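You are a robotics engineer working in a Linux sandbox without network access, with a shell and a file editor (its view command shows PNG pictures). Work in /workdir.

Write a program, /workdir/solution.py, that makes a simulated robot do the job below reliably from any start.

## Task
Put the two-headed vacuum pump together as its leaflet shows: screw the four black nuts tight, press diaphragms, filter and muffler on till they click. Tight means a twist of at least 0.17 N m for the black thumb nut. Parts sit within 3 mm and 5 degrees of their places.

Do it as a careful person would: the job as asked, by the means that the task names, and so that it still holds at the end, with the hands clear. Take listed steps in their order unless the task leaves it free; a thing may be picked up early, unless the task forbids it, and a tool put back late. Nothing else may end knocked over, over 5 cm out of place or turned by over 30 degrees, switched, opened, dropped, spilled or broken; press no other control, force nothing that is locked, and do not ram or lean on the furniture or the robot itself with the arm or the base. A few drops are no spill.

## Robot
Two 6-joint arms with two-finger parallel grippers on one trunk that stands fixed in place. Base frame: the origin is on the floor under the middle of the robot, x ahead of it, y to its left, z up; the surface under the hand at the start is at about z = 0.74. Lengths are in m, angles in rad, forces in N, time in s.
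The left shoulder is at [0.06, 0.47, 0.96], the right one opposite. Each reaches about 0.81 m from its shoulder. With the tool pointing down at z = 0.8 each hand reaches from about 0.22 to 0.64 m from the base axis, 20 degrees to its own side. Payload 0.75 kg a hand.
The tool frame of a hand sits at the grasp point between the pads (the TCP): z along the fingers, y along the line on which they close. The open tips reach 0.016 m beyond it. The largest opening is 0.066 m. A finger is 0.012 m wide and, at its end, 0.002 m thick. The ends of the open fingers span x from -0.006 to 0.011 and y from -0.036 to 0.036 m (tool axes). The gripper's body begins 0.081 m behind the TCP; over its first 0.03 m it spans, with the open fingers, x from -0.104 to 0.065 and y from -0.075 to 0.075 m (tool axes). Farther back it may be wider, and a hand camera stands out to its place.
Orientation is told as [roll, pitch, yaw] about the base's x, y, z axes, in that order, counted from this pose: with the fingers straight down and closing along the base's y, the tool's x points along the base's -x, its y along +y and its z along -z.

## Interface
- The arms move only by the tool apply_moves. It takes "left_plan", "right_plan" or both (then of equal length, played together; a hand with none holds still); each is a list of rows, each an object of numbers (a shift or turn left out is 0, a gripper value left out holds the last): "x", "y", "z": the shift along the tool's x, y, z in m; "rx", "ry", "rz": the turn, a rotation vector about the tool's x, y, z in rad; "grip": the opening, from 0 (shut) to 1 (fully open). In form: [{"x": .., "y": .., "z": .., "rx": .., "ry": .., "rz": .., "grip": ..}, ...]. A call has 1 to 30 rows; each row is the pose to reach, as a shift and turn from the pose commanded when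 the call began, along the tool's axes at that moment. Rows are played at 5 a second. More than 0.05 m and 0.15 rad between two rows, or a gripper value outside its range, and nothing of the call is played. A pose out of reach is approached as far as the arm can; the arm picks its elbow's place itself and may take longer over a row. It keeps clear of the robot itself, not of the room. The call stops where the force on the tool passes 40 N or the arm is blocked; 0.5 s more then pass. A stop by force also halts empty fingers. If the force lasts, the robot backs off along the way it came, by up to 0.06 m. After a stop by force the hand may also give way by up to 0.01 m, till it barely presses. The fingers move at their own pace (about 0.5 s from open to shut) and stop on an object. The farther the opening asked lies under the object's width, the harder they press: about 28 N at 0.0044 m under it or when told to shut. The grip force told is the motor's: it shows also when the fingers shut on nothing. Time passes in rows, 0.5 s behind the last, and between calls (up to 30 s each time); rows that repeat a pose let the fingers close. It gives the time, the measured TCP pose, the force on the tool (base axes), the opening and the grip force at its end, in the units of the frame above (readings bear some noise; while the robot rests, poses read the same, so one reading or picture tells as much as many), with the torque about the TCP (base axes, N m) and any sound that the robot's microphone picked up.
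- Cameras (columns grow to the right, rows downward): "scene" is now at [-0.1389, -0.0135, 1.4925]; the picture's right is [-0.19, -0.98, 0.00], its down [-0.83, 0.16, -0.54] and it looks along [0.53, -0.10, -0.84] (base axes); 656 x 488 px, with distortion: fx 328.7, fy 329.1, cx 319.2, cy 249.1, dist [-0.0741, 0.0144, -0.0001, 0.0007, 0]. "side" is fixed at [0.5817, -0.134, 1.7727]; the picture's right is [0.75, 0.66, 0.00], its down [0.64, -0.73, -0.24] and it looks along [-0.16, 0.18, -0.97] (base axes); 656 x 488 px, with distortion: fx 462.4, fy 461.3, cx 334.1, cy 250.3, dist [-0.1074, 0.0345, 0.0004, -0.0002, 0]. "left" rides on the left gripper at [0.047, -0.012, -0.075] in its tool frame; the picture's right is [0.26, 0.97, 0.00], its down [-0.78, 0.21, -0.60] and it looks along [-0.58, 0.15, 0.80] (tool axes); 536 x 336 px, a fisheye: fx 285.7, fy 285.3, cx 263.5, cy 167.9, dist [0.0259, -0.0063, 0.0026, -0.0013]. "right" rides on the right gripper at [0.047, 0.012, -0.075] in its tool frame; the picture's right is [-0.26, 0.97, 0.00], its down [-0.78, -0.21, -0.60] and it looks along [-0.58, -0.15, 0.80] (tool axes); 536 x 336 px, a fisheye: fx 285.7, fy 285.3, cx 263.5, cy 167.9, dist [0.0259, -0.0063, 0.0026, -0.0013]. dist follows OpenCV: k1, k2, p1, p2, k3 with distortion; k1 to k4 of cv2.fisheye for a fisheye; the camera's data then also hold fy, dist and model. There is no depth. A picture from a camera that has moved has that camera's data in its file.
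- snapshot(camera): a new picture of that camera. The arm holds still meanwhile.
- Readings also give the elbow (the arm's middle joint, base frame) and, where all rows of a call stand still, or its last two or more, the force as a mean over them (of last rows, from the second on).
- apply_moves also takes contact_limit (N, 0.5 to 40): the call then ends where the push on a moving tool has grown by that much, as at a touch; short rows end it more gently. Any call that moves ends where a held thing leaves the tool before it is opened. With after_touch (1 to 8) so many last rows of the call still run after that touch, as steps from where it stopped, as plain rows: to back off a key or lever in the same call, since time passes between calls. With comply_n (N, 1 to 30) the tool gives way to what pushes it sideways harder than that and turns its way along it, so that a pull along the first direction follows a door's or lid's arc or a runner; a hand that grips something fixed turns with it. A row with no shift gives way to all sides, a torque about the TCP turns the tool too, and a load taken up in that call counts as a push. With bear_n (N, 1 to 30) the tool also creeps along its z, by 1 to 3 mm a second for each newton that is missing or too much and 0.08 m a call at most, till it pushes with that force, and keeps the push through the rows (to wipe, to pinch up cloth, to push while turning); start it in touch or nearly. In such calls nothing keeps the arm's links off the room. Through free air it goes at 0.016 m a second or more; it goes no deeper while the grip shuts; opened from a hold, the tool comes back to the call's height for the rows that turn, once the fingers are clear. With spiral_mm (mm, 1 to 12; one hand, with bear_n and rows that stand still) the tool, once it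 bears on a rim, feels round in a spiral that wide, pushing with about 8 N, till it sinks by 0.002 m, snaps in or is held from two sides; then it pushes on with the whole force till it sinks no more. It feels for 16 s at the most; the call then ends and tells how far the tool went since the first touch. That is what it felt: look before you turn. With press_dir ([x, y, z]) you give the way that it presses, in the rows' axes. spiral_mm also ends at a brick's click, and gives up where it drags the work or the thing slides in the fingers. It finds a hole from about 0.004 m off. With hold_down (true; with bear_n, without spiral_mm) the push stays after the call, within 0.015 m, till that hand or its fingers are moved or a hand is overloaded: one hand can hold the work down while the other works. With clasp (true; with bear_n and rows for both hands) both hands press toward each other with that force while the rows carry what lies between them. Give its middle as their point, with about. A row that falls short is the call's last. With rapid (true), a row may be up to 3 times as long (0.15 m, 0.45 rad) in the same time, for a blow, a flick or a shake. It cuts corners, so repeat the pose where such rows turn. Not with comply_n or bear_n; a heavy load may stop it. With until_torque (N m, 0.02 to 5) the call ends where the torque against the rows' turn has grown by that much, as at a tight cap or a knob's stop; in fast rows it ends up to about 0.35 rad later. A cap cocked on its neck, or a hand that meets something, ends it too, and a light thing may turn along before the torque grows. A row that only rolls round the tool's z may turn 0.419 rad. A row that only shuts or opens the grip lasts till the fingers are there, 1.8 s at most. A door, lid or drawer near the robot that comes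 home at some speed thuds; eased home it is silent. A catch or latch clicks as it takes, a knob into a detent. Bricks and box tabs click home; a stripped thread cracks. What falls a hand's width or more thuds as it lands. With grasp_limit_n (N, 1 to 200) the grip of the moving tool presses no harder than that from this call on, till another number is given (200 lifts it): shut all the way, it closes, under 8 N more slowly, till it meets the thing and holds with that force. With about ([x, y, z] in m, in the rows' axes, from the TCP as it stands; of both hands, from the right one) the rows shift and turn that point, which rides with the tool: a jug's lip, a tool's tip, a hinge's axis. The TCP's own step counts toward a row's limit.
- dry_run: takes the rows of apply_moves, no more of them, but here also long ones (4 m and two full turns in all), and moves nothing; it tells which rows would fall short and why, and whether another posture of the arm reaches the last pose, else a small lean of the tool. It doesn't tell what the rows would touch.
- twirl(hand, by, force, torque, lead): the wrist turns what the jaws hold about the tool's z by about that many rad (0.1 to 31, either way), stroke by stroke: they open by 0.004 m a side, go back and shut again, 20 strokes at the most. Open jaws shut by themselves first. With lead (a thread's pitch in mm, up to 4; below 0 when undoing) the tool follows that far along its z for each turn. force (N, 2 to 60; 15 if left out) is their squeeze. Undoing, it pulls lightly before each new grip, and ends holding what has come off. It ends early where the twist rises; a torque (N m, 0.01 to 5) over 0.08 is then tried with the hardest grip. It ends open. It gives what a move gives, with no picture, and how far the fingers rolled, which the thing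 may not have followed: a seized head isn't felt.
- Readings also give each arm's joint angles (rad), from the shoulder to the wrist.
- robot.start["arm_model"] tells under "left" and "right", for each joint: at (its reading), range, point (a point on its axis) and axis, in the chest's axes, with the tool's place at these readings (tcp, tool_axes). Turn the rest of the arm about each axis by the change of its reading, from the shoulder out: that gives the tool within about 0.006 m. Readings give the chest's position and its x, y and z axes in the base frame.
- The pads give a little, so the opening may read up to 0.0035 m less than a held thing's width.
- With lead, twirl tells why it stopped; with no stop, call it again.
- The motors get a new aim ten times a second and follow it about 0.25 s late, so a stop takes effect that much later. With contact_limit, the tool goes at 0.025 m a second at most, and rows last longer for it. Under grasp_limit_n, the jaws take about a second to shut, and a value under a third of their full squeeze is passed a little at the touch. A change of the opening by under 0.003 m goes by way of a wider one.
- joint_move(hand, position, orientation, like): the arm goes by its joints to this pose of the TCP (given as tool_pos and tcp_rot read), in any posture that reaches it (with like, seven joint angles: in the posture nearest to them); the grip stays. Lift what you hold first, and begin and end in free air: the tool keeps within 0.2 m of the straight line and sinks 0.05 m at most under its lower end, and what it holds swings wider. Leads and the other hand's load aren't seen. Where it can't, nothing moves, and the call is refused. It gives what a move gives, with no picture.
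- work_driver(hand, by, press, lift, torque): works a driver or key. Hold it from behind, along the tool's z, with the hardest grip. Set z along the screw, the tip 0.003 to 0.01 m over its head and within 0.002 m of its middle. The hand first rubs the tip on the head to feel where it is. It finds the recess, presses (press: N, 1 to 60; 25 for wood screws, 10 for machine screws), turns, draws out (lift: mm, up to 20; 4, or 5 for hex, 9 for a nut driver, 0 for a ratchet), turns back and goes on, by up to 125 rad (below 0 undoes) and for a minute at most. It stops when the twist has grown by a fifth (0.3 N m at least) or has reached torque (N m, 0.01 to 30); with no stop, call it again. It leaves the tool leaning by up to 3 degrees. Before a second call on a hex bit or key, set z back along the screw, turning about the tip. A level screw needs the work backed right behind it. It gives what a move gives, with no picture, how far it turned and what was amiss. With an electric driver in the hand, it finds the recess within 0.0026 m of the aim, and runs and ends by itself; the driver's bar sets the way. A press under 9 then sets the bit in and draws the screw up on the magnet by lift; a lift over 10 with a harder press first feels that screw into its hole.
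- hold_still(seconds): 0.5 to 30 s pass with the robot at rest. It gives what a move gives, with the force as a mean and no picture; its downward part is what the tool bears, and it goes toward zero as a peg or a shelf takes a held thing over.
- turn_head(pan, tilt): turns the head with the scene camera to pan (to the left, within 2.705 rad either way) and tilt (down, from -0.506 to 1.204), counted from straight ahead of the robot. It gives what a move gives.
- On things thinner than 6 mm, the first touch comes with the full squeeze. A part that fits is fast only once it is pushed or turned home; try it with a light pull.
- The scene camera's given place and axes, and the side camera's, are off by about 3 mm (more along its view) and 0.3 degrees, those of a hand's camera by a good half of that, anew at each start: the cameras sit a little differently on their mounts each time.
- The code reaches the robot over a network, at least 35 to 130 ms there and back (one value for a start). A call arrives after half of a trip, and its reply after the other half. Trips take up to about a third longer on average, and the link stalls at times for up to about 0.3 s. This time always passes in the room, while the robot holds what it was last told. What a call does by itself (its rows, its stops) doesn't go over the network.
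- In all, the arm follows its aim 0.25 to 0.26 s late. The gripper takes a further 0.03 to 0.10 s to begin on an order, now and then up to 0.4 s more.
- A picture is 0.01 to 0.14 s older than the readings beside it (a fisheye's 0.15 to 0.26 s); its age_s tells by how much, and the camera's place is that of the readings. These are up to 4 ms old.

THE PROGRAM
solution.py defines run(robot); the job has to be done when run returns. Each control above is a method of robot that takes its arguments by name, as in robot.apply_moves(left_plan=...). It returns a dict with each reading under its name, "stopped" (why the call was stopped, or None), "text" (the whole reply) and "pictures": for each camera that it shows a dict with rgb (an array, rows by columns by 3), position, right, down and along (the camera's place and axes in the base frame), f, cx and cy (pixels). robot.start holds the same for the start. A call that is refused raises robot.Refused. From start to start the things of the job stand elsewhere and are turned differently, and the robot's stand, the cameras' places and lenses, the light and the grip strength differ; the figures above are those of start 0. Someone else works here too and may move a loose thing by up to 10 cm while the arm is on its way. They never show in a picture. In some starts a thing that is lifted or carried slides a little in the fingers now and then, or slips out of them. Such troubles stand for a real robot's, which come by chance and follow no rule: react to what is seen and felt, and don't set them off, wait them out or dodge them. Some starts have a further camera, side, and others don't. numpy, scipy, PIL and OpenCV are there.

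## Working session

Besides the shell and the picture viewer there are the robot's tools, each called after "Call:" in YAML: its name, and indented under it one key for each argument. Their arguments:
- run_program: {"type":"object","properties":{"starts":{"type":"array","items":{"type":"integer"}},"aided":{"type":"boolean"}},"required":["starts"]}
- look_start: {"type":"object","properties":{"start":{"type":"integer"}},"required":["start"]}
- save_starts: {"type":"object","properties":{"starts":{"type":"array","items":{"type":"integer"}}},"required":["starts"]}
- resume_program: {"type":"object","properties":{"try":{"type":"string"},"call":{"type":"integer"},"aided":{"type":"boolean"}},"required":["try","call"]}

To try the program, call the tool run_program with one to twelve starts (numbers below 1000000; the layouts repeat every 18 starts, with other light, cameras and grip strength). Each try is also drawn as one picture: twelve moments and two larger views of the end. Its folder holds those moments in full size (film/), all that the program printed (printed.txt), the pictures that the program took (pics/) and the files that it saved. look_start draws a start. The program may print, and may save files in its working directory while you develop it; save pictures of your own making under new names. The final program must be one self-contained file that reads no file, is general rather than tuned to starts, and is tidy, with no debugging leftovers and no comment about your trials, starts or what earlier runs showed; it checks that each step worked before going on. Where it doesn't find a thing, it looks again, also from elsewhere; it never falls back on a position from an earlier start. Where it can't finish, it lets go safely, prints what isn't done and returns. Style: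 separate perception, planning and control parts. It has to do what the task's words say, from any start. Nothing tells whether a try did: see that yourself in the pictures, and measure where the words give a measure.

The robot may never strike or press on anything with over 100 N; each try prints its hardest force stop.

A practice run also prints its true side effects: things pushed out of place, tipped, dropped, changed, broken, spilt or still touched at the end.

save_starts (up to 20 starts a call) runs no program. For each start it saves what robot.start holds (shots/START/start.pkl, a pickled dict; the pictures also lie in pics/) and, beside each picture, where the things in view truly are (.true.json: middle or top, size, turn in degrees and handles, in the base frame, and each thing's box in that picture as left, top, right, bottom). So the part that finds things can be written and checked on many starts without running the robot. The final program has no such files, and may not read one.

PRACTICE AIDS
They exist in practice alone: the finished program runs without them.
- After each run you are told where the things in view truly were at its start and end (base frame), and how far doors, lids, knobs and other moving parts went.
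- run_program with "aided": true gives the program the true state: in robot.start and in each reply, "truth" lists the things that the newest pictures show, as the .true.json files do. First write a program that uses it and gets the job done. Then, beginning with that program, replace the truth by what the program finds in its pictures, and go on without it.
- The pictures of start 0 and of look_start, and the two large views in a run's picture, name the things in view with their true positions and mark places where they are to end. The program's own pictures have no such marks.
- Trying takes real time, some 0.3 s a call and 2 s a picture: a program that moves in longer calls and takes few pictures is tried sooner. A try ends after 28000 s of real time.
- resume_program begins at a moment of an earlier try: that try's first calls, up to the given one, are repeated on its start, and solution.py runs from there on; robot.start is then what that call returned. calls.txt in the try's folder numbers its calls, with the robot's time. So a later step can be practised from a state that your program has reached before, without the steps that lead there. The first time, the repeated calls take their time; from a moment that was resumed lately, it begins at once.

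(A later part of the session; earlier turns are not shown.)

```bash
cd /workdir && wc -l src/*.py && cat src/a_geometry.py src/b_shapes.py src/c_parts.py
```

```text
   143 src/a_geometry.py
   135 src/b_shapes.py
   128 src/c_parts.py
   521 src/d_perception.py
   503 src/e_planning.py
   234 src/f_control.py
   237 src/g_handling.py
   253 src/h_job.py
  2154 total
"""Assembles the two-headed vacuum pump in the order of its leaflet.

The parts are found by fitting their shapes to the pictures. Every fine move is
measured in the hand's own camera, since the arm's readings are too coarse for it.
"""
import cv2
import numpy as np
from scipy.spatial.transform import Rotation


class Trouble(Exception):
    """A step did not work."""


# ======================================================================
# Geometry
# ======================================================================

MM = 0.001
UP, LEVEL = np.array([0.0, 0.0, 1.0]), np.array([1.0, 1.0, 0.0])
TOOL_DOWN = np.diag([-1.0, 1.0, -1.0])


def turn(vector):
    """The rotation matrix of a rotation vector."""
    return cv2.Rodrigues(np.array(vector, float))[0]


def turn_vector(matrix):
    return Rotation.from_matrix(matrix).as_rotvec()


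def about_z(angle):
    return turn([0.0, 0.0, angle])


def unit(v):
    v = np.asarray(v, float)
    return v / np.maximum(np.linalg.norm(v, axis=-1, keepdims=True), 1e-12)


def wrap(angle, period=2 * np.pi):
    return (angle + period / 2) % period - period / 2


class Pose:
    """A rigid frame: rotation R and position p."""

    def __init__(self, p=(0, 0, 0), R=None):
        self.p = np.array(p, float)
        self.R = np.eye(3) if R is None else np.array(R, float)

    def __matmul__(self, other):
        return Pose(self.p + self.R @ other.p, self.R @ other.R)

    def __call__(self, points):
        return np.asarray(points, float) @ self.R.T + self.p

    @property
    def inv(self):
        return Pose(-self.R.T @ self.p, self.R.T)

    @property
    def yaw(self):
        return np.arctan2(self.R[1, 0] - self.R[0, 1], self.R[0, 0] + self.R[1, 1])

    @property
    def lean(self):
        return np.arccos(np.clip(self.R[2, 2], -1, 1))

    def shifted(self, shift):
        return Pose(self.p + shift, self.R)

    def moved(self, step):
        """Shifted by step[:3] and turned about its origin by step[3:], in the parent's axes."""
        return Pose(self.p + step[:3], turn(step[3:]) @ self.R)

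    def step_to(self, other):
        return np.r_[other.p - self.p, turn_vector(other.R @ self.R.T)]

    def swung(self, centre, vector):
        R = turn(vector)
        return Pose(centre + R @ (self.p - centre), R @ self.R)


def level(p, yaw=0.0):
    return Pose(p, about_z(yaw))


def leaning(p, heading, tilt):
    """A tool at p that points down, and by tilt towards heading."""
    return Pose(p, about_z(heading) @ turn([0, -tilt, 0]) @ TOOL_DOWN)


def span(a, b):
    """How far two poses are apart, with the turn counted as a length."""
    step = a.step_to(b)
    return np.linalg.norm(step[:3]) + 0.15 * np.linalg.norm(step[3:])


def orthonormal(matrix):
    u, _, v = np.linalg.svd(matrix)
    return u @ v


class Lens:
    """Maps points in a camera's axes to pixels and back."""

    def __init__(self, picture):
        self.focal = np.array([picture["f"], picture.get("fy", picture["f"])])
        self.centre = np.array([picture["cx"], picture["cy"]])
        self.dist = np.array(picture.get("dist", np.zeros(5)), float)
        self.fisheye = picture.get("model") == "fisheye"
        self.matrix = np.array([[self.focal[0], 0, self.centre[0]], [0, self.focal[1], self.centre[1]], [0, 0, 1]])

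    def project(self, points):
        """The pixels at which these points show."""
        xy, z, k = points[..., :2], points[..., 2:], self.dist
        if self.fisheye:
            r = np.maximum(np.linalg.norm(xy, axis=-1, keepdims=True), 1e-9)
            a = np.minimum(np.arctan2(r, z), 1.5)
            s = a * a
            flat = xy / r * a * (1 + s * (k[0] + s * (k[1] + s * (k[2] + s * k[3]))))
        else:
            flat = np.clip(xy / np.maximum(z, 1e-6), -2, 2)
            x, y = flat[..., :1], flat[..., 1:]
            s = x * x + y * y
            skew = np.concatenate([2 * k[2] * x * y + k[3] * (s + 2 * x * x),
                                   2 * k[3] * x * y + k[2] * (s + 2 * y * y)], -1)
            flat = flat * (1 + s * (k[0] + s * (k[1] + s * k[4]))) + skew
        return flat * self.focal + self.centre

    def rays(self, pixels):
        """The unit rays through these pixels."""
        pixels = np.asarray(pixels, float)
        undo = cv2.fisheye.undistortPoints if self.fisheye else cv2.undistortPoints
        flat = undo(np.ascontiguousarray(pixels).reshape(-1, 1, 2), self.matrix, self.dist).reshape(pixels.shape)
        return unit(np.concatenate([flat, np.ones_like(flat[..., :1])], -1))


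def camera_pose(picture):
    return Pose(picture["position"], orthonormal(np.column_stack([picture[k] for k in ("right", "down", "along")])))


# ======================================================================
# Shapes: the parts as boxes and cylinders
# ======================================================================

PAINT = {name: np.array(rgb, float) for name, rgb in dict(
    mat=(112, 162, 134), white=(240, 235, 225), red=(195, 55, 50), blue=(62, 98, 195), black=(58, 56, 56),
    metal=(175, 172, 170), brass=(165, 130, 50), sky=(70, 165, 235), orange=(220, 90, 60), hole=(28, 28, 28),
    grey=(100, 100, 102), steel=(150, 148, 146)).items()}
METAL_SIDE = np.array([80.0, 108.0, 98.0])
SIDE_SHADE = 0.6
THIN = 0.2


class Solid:
    """A box, or a cylinder along one axis. Sizes are given in mm. Marks are very thin solids."""

    def __init__(self, low, high, paint, axis=None, edges=True):
        low, high = np.array(low, float) * MM, np.array(high, float) * MM
        self.centre, self.half = (low + high) / 2, (high - low) / 2
        self.paint, self.axis, self.edges = paint, axis, edges
        self.order = [0, 1, 2] if axis is None else [(axis + 1) % 3, (axis + 2) % 3, axis]

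    def outline(self, eye, spacing):
        """Points on the edges that may show from eye, and their tangents."""
        h = self.half[self.order]
        flat = h < THIN * MM

        def along(length):
            n = int(np.clip(length / spacing, 3, 60))
            return (np.arange(n) + 0.5) / n

        points, tangents = [], []
        if self.axis is None:
            for a in np.flatnonzero(~flat):
                b, c = (a + 1) % 3, (a + 2) % 3
                for sb in ((0,) if flat[b] else (-1, 1)):
                    for sc in ((0,) if flat[c] else (-1, 1)):
                        s = along(2 * h[a])
                        line = np.zeros((len(s), 3))
                        line[:, a], line[:, b], line[:, c] = (2 * s - 1) * h[a], sb * h[b], sc * h[c]
                        points.append(line)
                        tangents.append(np.tile(np.eye(3)[a], (len(s), 1)))
        else:
            a = 2 * np.pi * along(max(2 * np.pi * h[0], 10 * spacing))
            for end in ((0,) if flat[2] else (-1, 1)):
                points.append(np.column_stack([h[0] * np.cos(a), h[0] * np.sin(a), 0 * a + end * h[2]]))
                tangents.append(np.column_stack([-np.sin(a), np.cos(a), 0 * a]))
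            e = (eye - self.centre)[self.order]
            if not flat[2] and np.hypot(e[0], e[1]) > h[0] * 1.01:
                s = along(2 * h[2])
                for side in (-1, 1):
                    a = np.arctan2(e[1], e[0]) + side * np.arccos(h[0] / np.hypot(e[0], e[1]))
                    points.append(np.column_stack([0 * s + h[0] * np.cos(a), 0 * s + h[0] * np.sin(a),
                                                   (2 * s - 1) * h[2]]))
                    tangents.append(np.tile(UP, (len(s), 1)))
        back = np.argsort(self.order)
        return np.vstack(points)[:, back] + self.centre, np.vstack(tangents)[:, back]

    def pierce(self, eye, rays):
        """Where the rays enter and leave, and the axis of the face they enter (3 for a curved one)."""
        o, h = (eye - self.centre)[self.order], self.half[self.order]
        d = rays[:, self.order]
        d = np.where(np.abs(d) < 1e-9, 1e-9, d)
        mid, half = -o / d, h / np.abs(d)
        enter, leave = mid - half, mid + half
        if self.axis is None:
            return enter.max(1), leave.min(1), enter.argmax(1)
        a = d[:, 0] ** 2 + d[:, 1] ** 2
        b = (d[:, 0] * o[0] + d[:, 1] * o[1]) / a
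        square = b * b - (o[0] ** 2 + o[1] ** 2 - h[0] ** 2) / a
        root = np.sqrt(np.maximum(square, 0))
        out = np.where(square > 0, np.minimum(root - b, leave[:, 2]), -np.inf)
        return np.maximum(-b - root, enter[:, 2]), out, np.where(enter[:, 2] > -b - root, self.axis, 3)

    def distance(self, points):
        """The signed distance of points from the surface."""
        h = self.half[self.order]
        d = (points - self.centre)[..., self.order]
        if self.axis is None:
            d = np.abs(d) - h
        else:
            d = np.stack([np.hypot(d[..., 0], d[..., 1]) - h[0], np.abs(d[..., 2]) - h[2]], -1)
        return np.linalg.norm(np.maximum(d, 0), axis=-1) + np.minimum(d.max(-1), 0)

    def colours(self):
        """The colour expected on the faces across x, y and z, and on a curved one."""
        top = PAINT[self.paint]
        side = METAL_SIDE if self.paint == "metal" else top * SIDE_SHADE
        return np.array([side, side, top, top * 0.85 if self.axis != 2 or self.paint == "steel" else side])


def box(x, y, z, paint, edges=True):
    return Solid((x[0], y[0], z[0]), (x[1], y[1], z[1]), paint, None, edges)


def post(x, y, radius, z, paint, edges=True):
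    return Solid((x - radius, y - radius, z[0]), (x + radius, y + radius, z[1]), paint, 2, edges)


def disc(x, y, radius, z, paint):
    return post(x, y, radius, (z, z + THIN / 2), paint)


def roller(y, z, radius, paint):
    return Solid((-radius, y[0], z - radius), (radius, y[1], z + radius), paint, 1)


class Shape:
    """A rigid set of solids. Its origin is the middle of its underside."""

    def __init__(self, solids):
        self.solids = list(solids)
        self.low = np.min([s.centre - s.half for s in self.solids], 0)
        self.high = np.max([s.centre + s.half for s in self.solids], 0)
        self.middle = (self.low + self.high) / 2
        self.radius = np.linalg.norm(self.high - self.low) / 2
        self.colours = np.array([s.colours() for s in self.solids])

    def outline(self, eye, spacing):
        pieces = [s.outline(eye, spacing) for s in self.solids if s.edges]
        return np.vstack([p for p, _ in pieces]), np.vstack([t for _, t in pieces])

    def cast(self, eye, rays, chord=0.0):
        """For each unit ray: the distance to the first hit (inf for none), the solid and the face."""
        depth, which, face = np.full(len(rays), np.inf), np.full(len(rays), -1), np.zeros(len(rays), int)
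        for i, solid in enumerate(self.solids):
            enter, leave, side = solid.pierce(eye, rays)
            hit = (leave - enter > chord) & (enter > 0) & (enter < depth)
            depth[hit], which[hit], face[hit] = enter[hit], i, side[hit]
        return depth, which, face

    def distance(self, points):
        return np.min([s.distance(points) for s in self.solids if s.half.min() > THIN * MM], 0)


# ======================================================================
# The parts of the pump and where they belong (mm; x ahead, y to the left)
# ======================================================================

TABLE = 0.74
BLOCK_Y, STUD_X, NIPPLE_Y = 70.2, 40.0, 16.1
PIPE_ENDS = (NIPPLE_Y - BLOCK_Y, BLOCK_Y - NIPPLE_Y)
BLOCK_TOP, PLATE_TOP, HEAD_TOP, STUD_TOP = 66.0, 76.0, 88.0, 100.0
THREAD, PITCH, TIGHT = 6 * MM, 1 * MM, 0.17


def drive_shape():
    solids = [box((-53.9, 53.9), (-105.2, 105.2), (0, 5.9), "black"), roller((-42.2, 42.2), 36.3, 27.8, "black")]
    for y, label in ((BLOCK_Y, "blue"), (-BLOCK_Y, "red")):
        solids += [box((-49.9, 49.9), (y - 28, y + 28), (5.9, 64.9), "metal"), disc(0, y, 22.9, 64.9, "steel"),
                   box((-50.0, -49.9), (y - 23.2, y + 23.2), (14.4, 50.9), label), disc(0, y, 3.9, 67.7, "steel")]
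        solids += [post(x, y, 2.9, (64.9, 98.4), "steel") for x in (-STUD_X, STUD_X)]
    return Shape(solids)


def plate_shape():
    return Shape([box((-50.1, 50.1), (-28.1, 28.1), (0, 9.6), "white"), disc(0, 0, 9.5, 9.6, "hole")]
                 + [disc(x, 0, 3.45, 9.6, "hole") for x in (-STUD_X, STUD_X)]
                 + [box((-11.8, 11.8), y, (9.6, 9.7), "orange") for y in ((14.2, 21.8), (-21.8, -14.2))])


def head_shape(paint, y):
    """y is the place of the brass nipple; the steel one stands opposite."""
    return Shape([box((-50, 50), (-28, 28), (0, 11.4), paint), post(0, y, 7.7, (11.4, 14.2), "brass"),
                  post(0, y, 4.8, (14.2, 23.4), "brass"), disc(0, y, 2.8, 25.0, "hole"),
                  post(0, -y, 3.0, (11.4, 19.0), "steel", False), disc(0, -y, 1.75, 19.9, "hole")]
                 + [disc(x, 0, 3.7, 11.4, "hole") for x in (-STUD_X, STUD_X)])


def pipe_shape():
    return Shape([roller(PIPE_ENDS, 17.1, 5.7, "sky")] + [post(0, y, 8.45, (0, 22.4), "grey") for y in PIPE_ENDS]
                 + [disc(0, y, 6.0, 25.6, "grey") for y in PIPE_ENDS])


def diaphragm_shape():
    return Shape([post(0, 0, 21.9, (0, 3.5), "black"), post(0, 0, 7.85, (3.5, 13.2), "black"),
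                  disc(0, 0, 7.85, 13.2, "grey")])


def nut_shape():
    return Shape([post(0, 0, 8.0, (0, 5.3), "black", False), post(0, 0, 11.9, (5.3, 14.4), "black"),
                  disc(0, 0, 3.15, 14.4, "hole")])


def filter_shape():
    return Shape([post(0, 0, 11.8, (0, 11.4), "blue"), post(0, 0, 11.4, (11.4, 35.8), "brass"),
                  post(0, 0, 11.9, (35.8, 38.5), "blue")])


class Hold:
    """A way to grip a part. Lengths are given in mm.

    width: between the pads. play: how much wider the fingers open. tips: how high over the part's underside their
    ends stay. at: the grip's middle, in the part's x and y. headings: those that the hand may have to the part,
    in degrees; their opposites serve as well.
    """

    def __init__(self, width, tips, headings=range(0, 180, 12), at=(0, 0), play=12.0):
        self.width, self.tips, self.at, self.opening = width * MM, tips * MM, np.r_[at, 0] * MM, (width + play) * MM
        self.headings = np.radians(np.r_[headings, np.add(headings, 180)])


class Kind:
    """A sort of part.

    tone, mark: the colour by which it is picked out, and the height of that colour's middle in mm.
    period: the turn after which it looks the same (0 for a round one).
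    holds: the first is the one to fit it with; the others serve to fetch it from a tight place.
    tops: the spots (x, y, z in mm) on which the closed fingertips can push it down. weight is in N.
    """

    def __init__(self, name, shape, count, tone, mark, period, holds=(), tops=(), weight=0.2):
        self.name, self.shape, self.count, self.tone, self.mark = name, shape, count, tone, mark * MM
        self.period, self.holds, self.weight = period, holds, weight
        self.touches = [Hold(0.0, z, at=(x, y), play=0.0) for x, y, z in tops]


ACROSS = Hold(56, 2.0, [0], play=10)
BY_RIM = [Hold(21, 3.0, [0], (0, y), 10) for y in (17.5, -17.5)]
BY_BLOCK = [Hold(56, 53.0, [0], (-36, y), 10) for y in (BLOCK_Y, -BLOCK_Y)]
BY_ELBOW = [Hold(16.9, 8.0, range(66, 115, 12), (0, y)) for y in PIPE_ENDS]
DRIVE = Kind("pump drive", drive_shape(), 1, "red", 32.6, 2 * np.pi, BY_BLOCK, weight=0.0)
DIAPHRAGM = Kind("pump diaphragm", diaphragm_shape(), 2, "dark", 2, 0, [Hold(15.7, 5.0, range(0, 180, 5), play=8)],
                 [(0, 0, 13.5)])
PLATE = Kind("valve plate", plate_shape(), 2, "light", 9, np.pi, [ACROSS] + BY_RIM, [(25, 0, 10), (-25, 0, 10)], 0.8)
BLUE_HEAD = Kind("blue pump head", head_shape("blue", NIPPLE_Y), 1, "blue", 7, 2 * np.pi,
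                 [ACROSS, Hold(9.6, 15.5, at=(0, NIPPLE_Y))], [(25, 0, 12), (-25, 0, 12)], 1.3)
RED_HEAD = Kind("red pump head", head_shape("red", -NIPPLE_Y), 1, "red", 7, 2 * np.pi,
                [ACROSS, Hold(9.6, 15.5, at=(0, -NIPPLE_Y))], [(25, 0, 12), (-25, 0, 12)], 1.3)
NUT = Kind("black thumb nut", nut_shape(), 4, "dark", 9, 0, [Hold(23.5, 3.5, play=10)])
PIPE = Kind("link pipe", pipe_shape(), 1, "sky", 17, np.pi, [Hold(11.4, 10.0, [90])] + BY_ELBOW,
            [(0, y, 26) for y in PIPE_ENDS])
FILTER = Kind("inlet filter", filter_shape(), 1, "blue", 38, 0, [Hold(23.0, 20.0)], [(0, 0, 39)])
MUFFLER = Kind("exhaust muffler", Shape([post(0, 0, 10.1, (0, 29.7), "red")]), 1, "red", 15, 0, [Hold(20.3, 13.0)],
               [(0, 0, 30)])
PARTS = (PLATE, BLUE_HEAD, RED_HEAD, PIPE, DIAPHRAGM, FILTER, MUFFLER, NUT)


class Seat:
    """A part's place on the drive. Lengths are given in mm.

    mouth: the height at which it first meets what guides it. way: whether it is laid, clicked or screwed on.
    """

    def __init__(self, name, kind, at, mouth, way="laid"):
        self.name, self.kind, self.way = name, kind, way
        self.pose, self.mouth = Pose(np.array(at) * MM), (mouth - at[2]) * MM


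SEATS = (Seat("left diaphragm", DIAPHRAGM, (0, BLOCK_Y, 61.5), 68, "clicked"),
         Seat("right diaphragm", DIAPHRAGM, (0, -BLOCK_Y, 61.5), 68, "clicked"),
         Seat("right valve plate", PLATE, (0, -BLOCK_Y, BLOCK_TOP), STUD_TOP),
         Seat("left valve plate", PLATE, (0, BLOCK_Y, BLOCK_TOP), STUD_TOP),
         Seat("red head", RED_HEAD, (0, -BLOCK_Y, PLATE_TOP), STUD_TOP),
         Seat("blue head", BLUE_HEAD, (0, BLOCK_Y, PLATE_TOP), STUD_TOP),
         Seat("far left nut", NUT, (STUD_X, BLOCK_Y, HEAD_TOP), STUD_TOP, "screwed"),
         Seat("near left nut", NUT, (-STUD_X, BLOCK_Y, HEAD_TOP), STUD_TOP, "screwed"),
         Seat("far right nut", NUT, (STUD_X, -BLOCK_Y, HEAD_TOP), STUD_TOP, "screwed"),
         Seat("near right nut", NUT, (-STUD_X, -BLOCK_Y, HEAD_TOP), STUD_TOP, "screwed"),
         Seat("link pipe", PIPE, (0, 0, HEAD_TOP), 96),
         Seat("inlet filter", FILTER, (0, BLOCK_Y + NIPPLE_Y, 90.2), 101, "clicked"),
         Seat("exhaust muffler", MUFFLER, (0, -BLOCK_Y - NIPPLE_Y, 90.2), 101, "clicked"))
```

```bash
cd /workdir && cat src/d_perception.py
```

```text
# ======================================================================
# Perception
# ======================================================================

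# How far a fit may move a part: one sigma of its three shifts and three turns.
GUESSED = np.array([8 * MM, 8 * MM, 0, 0, 0, 0.15])
LYING = np.array([2.5 * MM, 2.5 * MM, 0, 0, 0, 0.04])
STANDING = np.array([0.5 * MM, 0.5 * MM, 0, 0, 0, 0.003])
HELD = np.array([0.25 * MM, 0.25 * MM, 1.5 * MM, 0.007, 0.007, 0.015])
JOSTLED = np.array([0.5 * MM, 0.5 * MM, 1.5 * MM, 0.03, 0.03, 0.015])
THREADED = np.array([0.05 * MM, 0.05 * MM, 0.7 * MM, 0, 0, 0])
PLACED = np.array([0.5 * MM, 0.5 * MM, 2.0 * MM, 0.01, 0.01, 0.005])
FITTED = np.array([0.15 * MM, 0.15 * MM, 0, 0, 0, 0.002])

# How many pixels to either side an edge is sought, round by round.
WIDE, NARROW = (10, 6, 3, 2), (5, 3, 2)

# One finger, in the tool's axes from its pad: two convex pieces, and edges (from, to, outward, number of points).
FINGER_BLADE = np.array([[9, 0, 16.5], [-1, 0, 16.3], [9, 1.5, 16.3], [-20.5, 5, -43], [22, 5, -34.5],
                         [21, 24.5, -41.5], [-21, 22, -45], [-23, 9, -76], [-22, 22, -75]]) * MM
FINGER_KNUCKLE = np.array([[16.5, 5, -32.5], [18.5, 24, -34], [21, 5.5, -40], [25.5, 28.5, -42], [23.5, 6, -46.5],
                           [28, 26, -50.5], [17, 7, -69], [21, 24, -74], [-20, 7, -75], [-20, 22, -75]]) * MM
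FINGER_EDGES = (((-2.4, 0.3, 11.7), (-15.6, 3.7, -27.3), (-1, 0, 0), 20),
                ((9.4, 2.3, 13.7), (15.4, 12.1, -13.5), (1, 0, 0), 16),
                ((1.0, 0.0, 16.2), (8.0, 0.2, 16.7), (0, 0, 1), 4))


def finger_mask(lens, mount, opening, size, margin):
    """The pixels of a hand's picture that its fingers cover."""
    mask = np.zeros(size, np.uint8)
    share = np.linspace(0, 1, 5)[:, None, None]
    for corners in (FINGER_BLADE, FINGER_KNUCKLE):
        i, j = np.triu_indices(len(corners), 1)
        points = (corners[i] * share + corners[j] * (1 - share)).reshape(-1, 3) + [0, opening / 2, 0]
        for side in (1, -1):
            pixels = lens.project(mount.inv(points * [1, side, 1]))
            cv2.fillConvexPoly(mask, cv2.convexHull(np.round(pixels).astype(np.int32)), 1)
    return cv2.dilate(mask, cv2.getStructuringElement(cv2.MORPH_ELLIPSE, (2 * margin + 1,) * 2)) > 0


def sample(image, pixels):
    """The image's values at these pixels, interpolated."""
    shape = pixels.shape[:-1]
    flat = pixels.reshape(-1, 2).astype(np.float32)
    count = len(flat)
    flat = np.vstack([flat, np.zeros((-count % 1024, 2), np.float32)]).reshape(-1, 1024, 2)
    values = cv2.remap(image, flat, None, cv2.INTER_LINEAR, borderMode=cv2.BORDER_REPLICATE)
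    return values.reshape(-1, *image.shape[2:])[:count].reshape(shape + image.shape[2:])


def find_mount(pictures, mount, opening):
    """Where a hand's camera truly sits on the tool, from the outline of the dark, open fingers in its pictures."""
    lens = Lens(pictures[0])
    points, along, outward = np.hstack([
        (np.linspace(a, b, n) * MM + [0, opening / 2, 0], [np.subtract(b, a)] * n, [out] * n) * np.array([1, side, 1])
        for a, b, out, n in FINGER_EDGES for side in (1, -1)])
    images = [cv2.GaussianBlur(picture["rgb"].max(2).astype(np.float32), (0, 0), 0.8) for picture in pictures]
    for width, step, gap in ((7 * MM, 1 * MM, 3.0), (1 * MM, 0.2 * MM, 1.2)):
        pixels, ahead, outside = [lens.project(mount.inv(points + 1e-4 * unit(d))) for d in (0 * along, along, outward)]
        normal = unit(ahead - pixels)[:, ::-1] * [1, -1]
        normal *= gap * np.sign(np.sum((outside - pixels) * normal, 1, keepdims=True))
        shifts = grid(*[(width, step)] * 3)
        pixels = lens.project(mount.inv(points - shifts[:, None]))
        score = sum(np.clip(sample(image, pixels + normal) - sample(image, pixels - normal), 0, 70).sum(1)
                    for image in images)
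        mount = mount.shifted(shifts[score.argmax()])
    return mount


TONES = ("mat", "dark", "red", "blue", "sky", "brass", "light")
CHROMA = np.array([[0.274, 0.397], [0.335, 0.347], [0.56, 0.23], [0.19, 0.32], [0.18, 0.37], [0.45, 0.39]])
MAT, DARK, LIGHT = map(TONES.index, ("mat", "dark", "light"))
KIN = np.array([TONES.index({"light": "dark", "sky": "blue"}.get(name, name)) for name in TONES])


def tones_of(rgb):
    """Sorts balanced colours into the tones, by their shares of red and green and by their brightness."""
    total = rgb.sum(-1) + 1e-3
    tone = np.linalg.norm(rgb[..., None, :2] / total[..., None, None] - CHROMA, axis=-1).argmin(-1)
    tone[(tone == MAT) & (total < 220)] = DARK
    tone[(tone == DARK) & (total > 570)] = LIGHT
    return tone


class Body:
    """A frame with a pose in its parent (or in the room). spread is the covariance that the last fit left."""

    def __init__(self, pose, parent=None):
        self.pose, self.parent, self.spread = pose, parent, np.zeros((6, 6))

    @property
    def place(self):
        return self.pose if self.parent is None else self.parent.place @ self.pose

    @property
    def lineage(self):
        return [self] + (self.parent.lineage if self.parent else [])

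    def pixel_motion(self, motion, points):
        """How pixels move with this body's three shifts and three turns, given how they move with its points."""
        axes = self.parent.place.R if self.parent else np.eye(3)
        return np.concatenate([motion @ axes, np.cross((points - self.place.p)[:, None], motion) @ axes], -1)


class Camera(Body):
    """A camera. Its gain makes the green mat in the given picture come out in the mat's own colour."""

    def __init__(self, picture, pose, parent=None):
        super().__init__(pose, parent)
        rgb = picture["rgb"].reshape(-1, 3).astype(float)
        green = (rgb[:, 1] > 1.2 * rgb[:, 0]) & (rgb[:, 1] > 0.98 * rgb[:, 2]) & (rgb[:, 1] > 50)
        self.gain = PAINT["mat"] / np.median(rgb[green], 0) if green.mean() > 0.01 else np.ones(3)


class Item(Body):
    """A part. play is one sigma of each shift and turn (in the room's axes) by which a fit may move it.

    edges and support tell how many of its edge points were last in view, and the share confirmed.
    """

    def __init__(self, kind, pose, play=LYING):
        super().__init__(pose)
        self.kind, self.shape, self.play = kind, kind.shape, play
        self.edges, self.support = 0, 0.0

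    def attach(self, parent, play):
        self.pose, self.parent, self.play = (parent.place.inv @ self.place if parent else self.place), parent, play

    def slack(self):
        """A square root of the covariance that its play amounts to; a round part doesn't turn about its axis."""
        root = np.kron(np.eye(2), self.parent.place.R.T if self.parent else np.eye(3)) * self.play
        if not self.kind.period:
            root[3:] -= np.outer(self.pose.R[:, 2], self.pose.R[:, 2]) @ root[3:]
        return root


class View:
    """A picture, its camera, and the pixels that are blind."""

    def __init__(self, picture, camera, blind=None):
        self.rgb = picture["rgb"].astype(np.float32)
        self.smooth = cv2.GaussianBlur(self.rgb, (0, 0), 0.6)
        self.tones = tones_of(self.smooth * camera.gain)
        self.lens, self.camera = Lens(picture), camera
        self.clear = np.zeros(self.rgb.shape[:2], bool)
        self.clear[2:-2, 2:-2] = True
        if blind is not None:
            self.clear &= ~blind

    @property
    def eye(self):
        return self.camera.place.p

    def project(self, points):
        return self.lens.project(self.camera.place.inv(points))

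    def rays(self, pixels):
        return self.lens.rays(pixels) @ self.camera.place.R.T

    def index(self, pixels):
        x, y = np.round(pixels[..., 0]).astype(int), np.round(pixels[..., 1]).astype(int)
        return np.clip(y, 0, self.clear.shape[0] - 1), np.clip(x, 0, self.clear.shape[1] - 1)

    def shows(self, pixels):
        return self.clear[self.index(pixels)]

    def on_plane(self, pixels, height):
        rays, eye = self.rays(pixels), self.eye
        return eye + rays * ((height - eye[2]) / np.minimum(rays[..., 2], -0.05))[..., None]


def cast_scene(eye, items, rays, chord=0.0):
    """For rays from eye: the depth of the first hit, the item hit and the colour to expect."""
    depth, owner = np.full(len(rays), np.inf), np.full(len(rays), -1)
    colour = np.tile(PAINT["mat"], (len(rays), 1))
    for index, item in enumerate(items):
        pose = item.place
        towards = pose(item.shape.middle) - eye
        near = np.flatnonzero(towards @ towards - (rays @ towards) ** 2 < item.shape.radius ** 2)
        if len(near):
            d, which, face = item.shape.cast(pose.inv(eye), rays[near] @ pose.R, chord)
            first = d < depth[near]
            hit = near[first]
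            depth[hit], owner[hit] = d[first], index
            colour[hit] = item.shape.colours[which[first], face[first]]
    return depth, owner, colour


class Edges:
    """The points on the items' edges that the view should show, and the change of colour across each.

    Edges between two black faces are left out: they hardly show.
    """

    def __init__(self, view, items, pitch=4.0):
        eye = view.eye
        points, tangents, owner = [np.zeros((0, 3))], [np.zeros((0, 3))], [np.zeros(0, int)]
        for index, item in enumerate(items):
            pose = item.place
            spacing = pitch * np.linalg.norm(pose(item.shape.middle) - eye) / view.lens.focal[0]
            p, t = item.shape.outline(pose.inv(eye), spacing)
            points.append(pose(p))
            tangents.append(t @ pose.R.T)
            owner.append(np.full(len(p), index))
        points, tangents, owner = np.vstack(points), np.vstack(tangents), np.concatenate(owner)
        pixels = view.project(points)
        ahead = unit(points - eye) @ view.camera.place.R[:, 2] > 0.3
        keep = np.flatnonzero(view.shows(pixels) & ahead)
        reach = np.linalg.norm(points[keep] - eye, axis=1)
        keep = keep[cast_scene(eye, items, unit(points[keep] - eye), 0.05 * MM)[0] > reach - 0.6 * MM]
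        self.view, self.points, self.owner, self.pixels = view, points[keep], owner[keep], pixels[keep]
        self.along = unit(view.project(self.points + tangents[keep] * 1e-4) - self.pixels)
        self.normal = self.along[:, ::-1] * [1, -1]
        self.change = np.zeros((len(keep), 3))
        if len(keep):
            beside = np.vstack([self.pixels + 1.2 * self.normal, self.pixels - 1.2 * self.normal])
            colour = cast_scene(eye, items, view.rays(beside))[2]
            self.change = colour[:len(keep)] - colour[len(keep):]
            black = (colour.max(1) > PAINT["hole"].max()) & (colour.max(1) <= PAINT["black"].max())
            self.keep(~black.reshape(2, -1).all(0))

    def keep(self, chosen):
        for name in ("points", "owner", "pixels", "along", "normal", "change"):
            setattr(self, name, getattr(self, name)[chosen])

    def strength(self, gradient):
        """How well colour gradients (point, candidate, rgb) across the edges agree with the expected change."""
        size = np.linalg.norm(self.change, axis=1)[:, None]
        signed = np.einsum("nkc,nc->nk", gradient, unit(self.change))
        plain = np.linalg.norm(gradient, axis=-1)
        return np.where(size > 110, np.maximum(signed, 0), np.maximum(signed, 0.7 * plain))

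    def match(self, width):
        """The offset along each normal to the likeliest edge in the picture, and its weight."""
        if not len(self.owner):
            return np.zeros(0), np.zeros(0)
        steps = np.arange(-width - 1.0, width + 1.01, 0.5)
        line = self.pixels[:, None] + steps[None, :, None] * self.normal[:, None]
        profile = sum(sample(self.view.smooth, line + s * self.along[:, None]) for s in (-1.0, 0.0, 1.0)) / 3
        strength = self.strength(profile[:, 2:] - profile[:, :-2])
        left, mid, right, offsets = strength[:, :-2], strength[:, 1:-1], strength[:, 2:], steps[2:-2]
        peak = (mid >= left) & (mid > right) & (mid > 3.0) & self.view.shows(line[:, 2:-2])
        score = peak * np.sqrt(np.minimum(mid, 60)) * np.exp(-(offsets / width) ** 2)
        rows, best = np.arange(len(score)), score.argmax(1)
        left, mid, right = left[rows, best], mid[rows, best], right[rows, best]
        offset = offsets[best] + 0.25 * (left - right) / np.minimum(left - 2 * mid + right, -1e-6)
        found = score[rows, best] > 0
        return np.where(found, offset, 0.0), found * np.minimum(mid / 20, 1.0)

    def motion(self, items, bodies):
        """How each pixel moves as each body moves: (point, 2, body, 6)."""
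        view = self.view
        slope = np.stack([view.project(self.points + d) - self.pixels for d in np.eye(3) * 1e-5], -1) / 1e-5
        result = np.zeros((len(self.owner), 2, len(bodies), 6))
        for index, body in enumerate(bodies):
            sign = (np.array([body in item.lineage for item in items], int) - (body in view.camera.lineage))[self.owner]
            own = sign != 0
            result[own, :, index] = body.pixel_motion(slope[own], self.points[own]) * sign[own, None, None]
        return result


def fit(view, items, slacks, searches=(6, 3, 2)):
    """Adjusts bodies till the items' edges agree with the picture.

    slacks gives, for each body that may move, a square root of the covariance of its pose.
    searches: how many pixels to either side an edge is sought, round by round.
    """
    bodies, roots = list(slacks), np.array(list(slacks.values()))
    starts, state = [body.pose for body in bodies], np.zeros(6 * len(bodies))
    for search in searches:
        edges = Edges(view, items)
        offset, weight = edges.match(search)
        slope = np.einsum("nu,nubk->nbk", edges.normal, edges.motion(items, bodies))
        slope = np.einsum("nbk,bkj->nbj", slope, roots).reshape(len(offset), len(state))
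        step = np.zeros(len(state))
        for width in np.geomspace(search * 0.7, max(0.5, search * 0.2), 5):
            w = weight / (1 + ((offset - slope @ step) / width) ** 2) ** 2
            spread = np.linalg.inv(slope.T @ (slope * w[:, None]) + np.eye(len(state)))
            step = spread @ (slope.T @ (w * offset) - state)
        state += step
        for index, (body, root) in enumerate(zip(bodies, roots)):
            own = slice(6 * index, 6 * index + 6)
            body.pose, body.spread = starts[index].moved(root @ state[own]), root @ spread[own, own] @ root.T
    confirmed = (weight > 0.2) & (np.abs(offset - slope @ step) < 1.0)
    for index, item in enumerate(items):
        item.edges = int((edges.owner == index).sum())
        item.support = confirmed[edges.owner == index].mean() if item.edges else 0.0


def refit(view, items, item, steps):
    """Fits one part anew from each of these steps (in the room's axes); keeps a fit that is clearly better."""
    close = [other for other in items if np.linalg.norm(other.place.p - item.place.p) < 0.15]
    start, axes = item.pose, np.kron(np.eye(2), item.parent.place.R if item.parent else np.eye(3))
    fits = [(max(0.5, item.support + 0.1), start, item.support)]
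    for step in steps:
        item.pose = start.moved(step @ axes)
        fit(view, close, {item: 2 * item.slack()}, (5, 3, 2))
        fits.append((item.support * (item.edges > 10) - 5 * np.linalg.norm(step[:3]), item.pose, item.support))
    _, item.pose, item.support = max(fits, key=lambda each: each[0])


def scan(view, items, body, steps):
    """Tries these steps on a body and keeps the one with which the edges agree best."""
    edges = Edges(view, items, 6.0)
    moving = np.flatnonzero(np.abs(edges.motion(items, [body])).sum((1, 2, 3)) > 0)
    if len(moving) < 6:
        return
    edges.keep(moving[::max(1, len(moving) // 250)])
    pixels = edges.pixels[:, None] + np.einsum("nuk,sk->nsu", edges.motion(items, [body])[:, :, 0], steps)
    soft, across = cv2.GaussianBlur(view.rgb, (0, 0), 1.3), 1.5 * edges.normal[:, None]
    strength = edges.strength(sample(soft, pixels + across) - sample(soft, pixels - across))
    score = np.where(view.shows(pixels), np.sqrt(np.minimum(strength, 70)), 2.0).sum(0)
    body.pose = body.pose.moved(steps[score.argmax()])


def grid(*ranges):
    """All combinations of values; each range is (half its width, its step)."""
    axes = [np.arange(-round(width / step), round(width / step) + 1) * step for width, step in ranges]
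    return np.stack(np.meshgrid(*axes, indexing="ij"), -1).reshape(-1, len(ranges))


def sweep_aim(view, items, body, angle):
    """Finds the aim of the camera that this body carries, when it may be off by this angle."""
    turns = grid((angle, 0.009), (angle, 0.009), (angle * 0.6, 0.035)) @ view.camera.place.R.T
    scan(view, items, body, np.hstack([np.cross(view.eye - body.pose.p, turns), turns]))


class Likeness:
    """How far a picture bears out an item's colours.

    seen: the share of it, and of the pixels round it, that should show. inside: how well it has its colours there.
    around: the share of the pixels round it that don't have its tone. ground: the share of them that show the mat.
    """

    def __init__(self, view, item, items):
        self.seen = self.inside = self.around = self.ground = 0.0
        shape, eye, size = item.shape, view.eye, np.array(view.clear.shape[::-1])
        if unit(item.place(shape.middle) - eye) @ view.camera.place.R[:, 2] < 0.5:
            return
        corners = view.project(item.place(shape.middle + grid(*[(1, 1)] * 3) * (shape.high - shape.low) / 2))
        low, high = np.maximum(corners.min(0), -80), np.minimum(corners.max(0), size + 80)
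        if np.any(high <= low):
            return
        step = int(np.sqrt(np.prod(high - low) / 2500)) + 1
        lattice = np.stack(np.meshgrid(*[np.arange(int(a) - 4 * step, b + 4 * step, step) for a, b in zip(low, high)]))
        pixels = lattice.reshape(2, -1).T
        rays = view.rays(pixels)
        depth, _, colour = cast_scene(eye, [item], rays)
        free = view.shows(pixels) & (cast_scene(eye, [i for i in items if i is not item], rays)[0] >= depth)
        own = np.isfinite(depth)
        near, far = [cv2.dilate(own.reshape(lattice.shape[1:]).astype(np.uint8), np.ones((n, n))).ravel() > 0
                     for n in (3, 7)]
        if np.sum(own & free) * step ** 2 >= 25:
            blurred = cv2.GaussianBlur(colour.reshape(*lattice.shape[1:], 3), (0, 0), 1.2 / step).reshape(-1, 3)
            found, ring = KIN[view.tones[view.index(pixels)]], far & ~near
            right = (found == KIN[tones_of(colour)]) | ((found == KIN[tones_of(blurred)]) & (found != MAT))
            self.seen = np.mean(free[own | ring])
            self.inside = np.mean(np.where(right, 1.0, 0.4 * (found != MAT))[own & free])
            beside = np.append(found[ring & free], MAT)
            self.around, self.ground = np.mean(beside != KIN[TONES.index(item.kind.tone)]), np.mean(beside == MAT)

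    @property
    def merit(self):
        return self.inside * self.around


def patches(view, chosen, height):
    """The patches of the chosen pixels, laid out at a height: (middle, length, heading) of each."""
    mask = cv2.morphologyEx(chosen.astype(np.uint8), cv2.MORPH_OPEN, np.ones((2, 2)))
    contours, tree = cv2.findContours(mask, cv2.RETR_CCOMP, cv2.CHAIN_APPROX_NONE)
    found = []
    for number, contour in enumerate(contours):
        if len(contour) > 7 and tree[0, number, 3] < 0:
            middle, sides, angle = cv2.minAreaRect(view.on_plane(contour[:, 0] - 0.5, height)[:, :2].astype(np.float32))
            found.append((np.array(middle), max(sides), np.radians(angle + 90 * (sides[1] > sides[0]))))
    return found


def unexplained(view, items):
    """The pixels that show neither the mat nor a known item."""
    strange, covered = (view.tones != MAT) & view.clear, np.zeros(view.clear.shape, np.uint8)
    rows, columns = np.nonzero(strange)
    if len(rows):
        covered[rows, columns] = cast_scene(view.eye, items, view.rays(np.column_stack([columns, rows])))[1] >= 0
    return strange & ~cv2.dilate(covered, np.ones((5, 5))).astype(bool)


def guesses(view, kind, strange):
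    """Poses at which a part of this kind may be lying."""
    def toned(*names):
        return patches(view, strange & np.isin(view.tones, list(map(TONES.index, names))), TABLE + kind.mark)

    if kind is DRIVE:
        reds, blues = [[middle for middle, length, _ in toned(*names) if 0.02 < length < 0.1]
                       for names in (("red", "brass"), ("blue", "sky"))]
        return [level([*(red + blue) / 2, TABLE], np.arctan2(red[0] - blue[0], blue[1] - red[1])) @ Pose([0.05, 0, 0])
                for red in reds for blue in blues if abs(np.linalg.norm(red - blue) - 2 * BLOCK_Y * MM) < 0.02]
    deep, wide, height = kind.shape.high - kind.shape.low
    size, across = max(deep, wide), np.pi / 2 * (wide > deep)
    found = toned(kind.tone) + patches(view, strange, TABLE + min(kind.mark, height / 2))
    return [level([*middle, TABLE], heading + across + extra) for middle, length, heading in found
            for extra in ((0, np.pi) if kind.period > np.pi else (0,))
            if 0.45 * size < length < 1.25 * size + 2.5 * height]


def detect(view, kind, poses, items):
    """The part of this kind that the picture shows best near one of these poses, or None."""
    best, best_merit = None, 0.0
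    for pose in poses:
        item = Item(kind, pose, GUESSED)
        close = [other for other in items if np.linalg.norm(other.place.p - pose.p) < 0.3]
        if Likeness(view, item, close).merit < 0.45:
            continue
        fit(view, close + [item], {item: item.slack()}, (5, 3, 2, 2))
        like = Likeness(view, item, close)
        merit = like.merit + 0.2 * item.support + 0.3 * like.ground
        plain = like.seen > 0.7 and like.inside > 0.57 and like.around > 0.8 and like.ground > 0.45
        if plain and item.support > 0.6 and merit > best_merit:
            best, best_merit = item, merit
    return best


class Bench:
    """What is known of the parts, kept up from picture to picture. The drive is the landmark for all else."""

    def __init__(self):
        self.items, self.drive, self.origin = [], None, None
        self.overview, self.open_ground = None, None

    def others(self, item):
        return [other for other in self.items if other is not item]

    def loose(self, kinds=PARTS):
        return [item for item in self.items if item.kind in kinds and item.parent is None]

    def missing(self, doubtful=()):
        counted = [item.kind for item in self.items if item not in doubtful]
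        return [kind for kind in (DRIVE,) + PARTS if counted.count(kind) < kind.count]

    def backing(self):
        """The share of the edges of the drive, and of what is fitted to it, that the last picture confirmed."""
        pump = [item for item in self.items if self.drive in item.lineage]
        return (sum(item.support * item.edges for item in pump) + 30) / (sum(item.edges for item in pump) + 40)

    @property
    def astray(self):
        return self.backing() < 0.45 and self.drive.parent is None

    def track(self, view, carrier, root, searches):
        """Fits the parts and the camera's carrier to a picture; root is the slack of that carrier.

        Where the pump is poorly borne out, a wider search is tried as well, and the better fit is kept.
        """
        before, results = {body: body.pose for body in self.items + [carrier]}, []
        for slack, widths in ((root, searches), (2 * root, WIDE)):
            for body, pose in before.items():
                body.pose = pose
            fit(view, self.items, {carrier: slack, **{item: item.slack() for item in self.items}}, widths)
            results.append((self.backing() - 0.05 * len(results), {body: dict(vars(body)) for body in before}))
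            if self.backing() > 0.6:
                break
        for body, state in max(results, key=lambda result: result[0])[1].items():
            vars(body).update(state)
        for item in self.items:
            if item.support < 0.45 or item.edges < 10:
                item.pose = before[item]

    def seek_drive(self, view, reach, angle):
        """Seeks the drive this far round its known place, and keeps a place that the picture bears out clearly."""
        drive, before, backing = self.drive, self.drive.pose, self.backing()
        for share in (1.0, 0.3):
            steps = grid(*[(share * reach, share * reach / 12)] * 2, (share * angle, share * angle / 6))
            scan(view, self.items, drive, np.insert(steps, [2, 2, 2], 0.0, 1))
        fit(view, self.items, {drive: np.diag(GUESSED)})
        if self.backing() < max(0.6, backing + 0.2):
            drive.pose = before
            fit(view, self.items, {drive: np.zeros((6, 6))}, (2,))

    def review(self, view):
        """Forgets the loose parts that the picture shows to be gone; looks for missing and doubtful ones."""
        for item in self.loose():
            if item.support < 0.7:
                like = Likeness(view, item, self.items)
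                if like.seen > 0.75 and (like.inside < 0.5 or max(like.around, item.support) < 0.4):
                    self.items.remove(item)
        doubtful = [item for item in self.loose() if item.edges > 15 and item.support < 0.45]
        strange = None
        for kind in self.missing(doubtful):
            while kind in self.missing(doubtful) and (self.drive or kind is DRIVE):
                known = [item for item in self.items if item not in doubtful]
                strange = unexplained(view, known) if strange is None else strange
                item = detect(view, kind, list(filter(self.within, guesses(view, kind, strange))), known)
                if item is None:
                    break
                self.add(item, doubtful)
                strange = None

    def add(self, item, doubtful):
        """Takes in a newly found part, in the stead of any in its place, and of doubtful ones that are one too many."""
        item.play = STANDING if item.kind is DRIVE else LYING
        if item.kind is DRIVE:
            self.drive, self.origin = item, item.pose
        for other in sorted(self.loose(), key=lambda other: span(other.place, item.place)):
            overlap = min(a.shape.distance(a.place.inv(b.place.p + MM * UP)) for a, b in ((item, other), (other, item)))
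            surplus = other.kind is item.kind and other in doubtful and item.kind not in self.missing()
            if overlap < 5 * MM or surplus:
                self.items.remove(other)
        self.items.append(item)

    def within(self, pose):
        """Whether a place belongs to this kit's part of the bench."""
        return 0.2 < pose.p[0] < 0.9 and abs(pose.p[1] - (self.drive.pose.p[1] if self.drive else 0.0)) < 0.44

    def map_ground(self, view):
        """Keeps, from a picture of the whole bench, where nothing but the mat and the known parts are."""
        other = cv2.morphologyEx(unexplained(view, self.items).astype(np.uint8), cv2.MORPH_OPEN, np.ones((2, 2)))
        self.overview, self.open_ground = view, view.clear & (other == 0)

    def on_mat(self, points):
        return self.open_ground[self.overview.index(self.overview.project(points))].all(-1)
```

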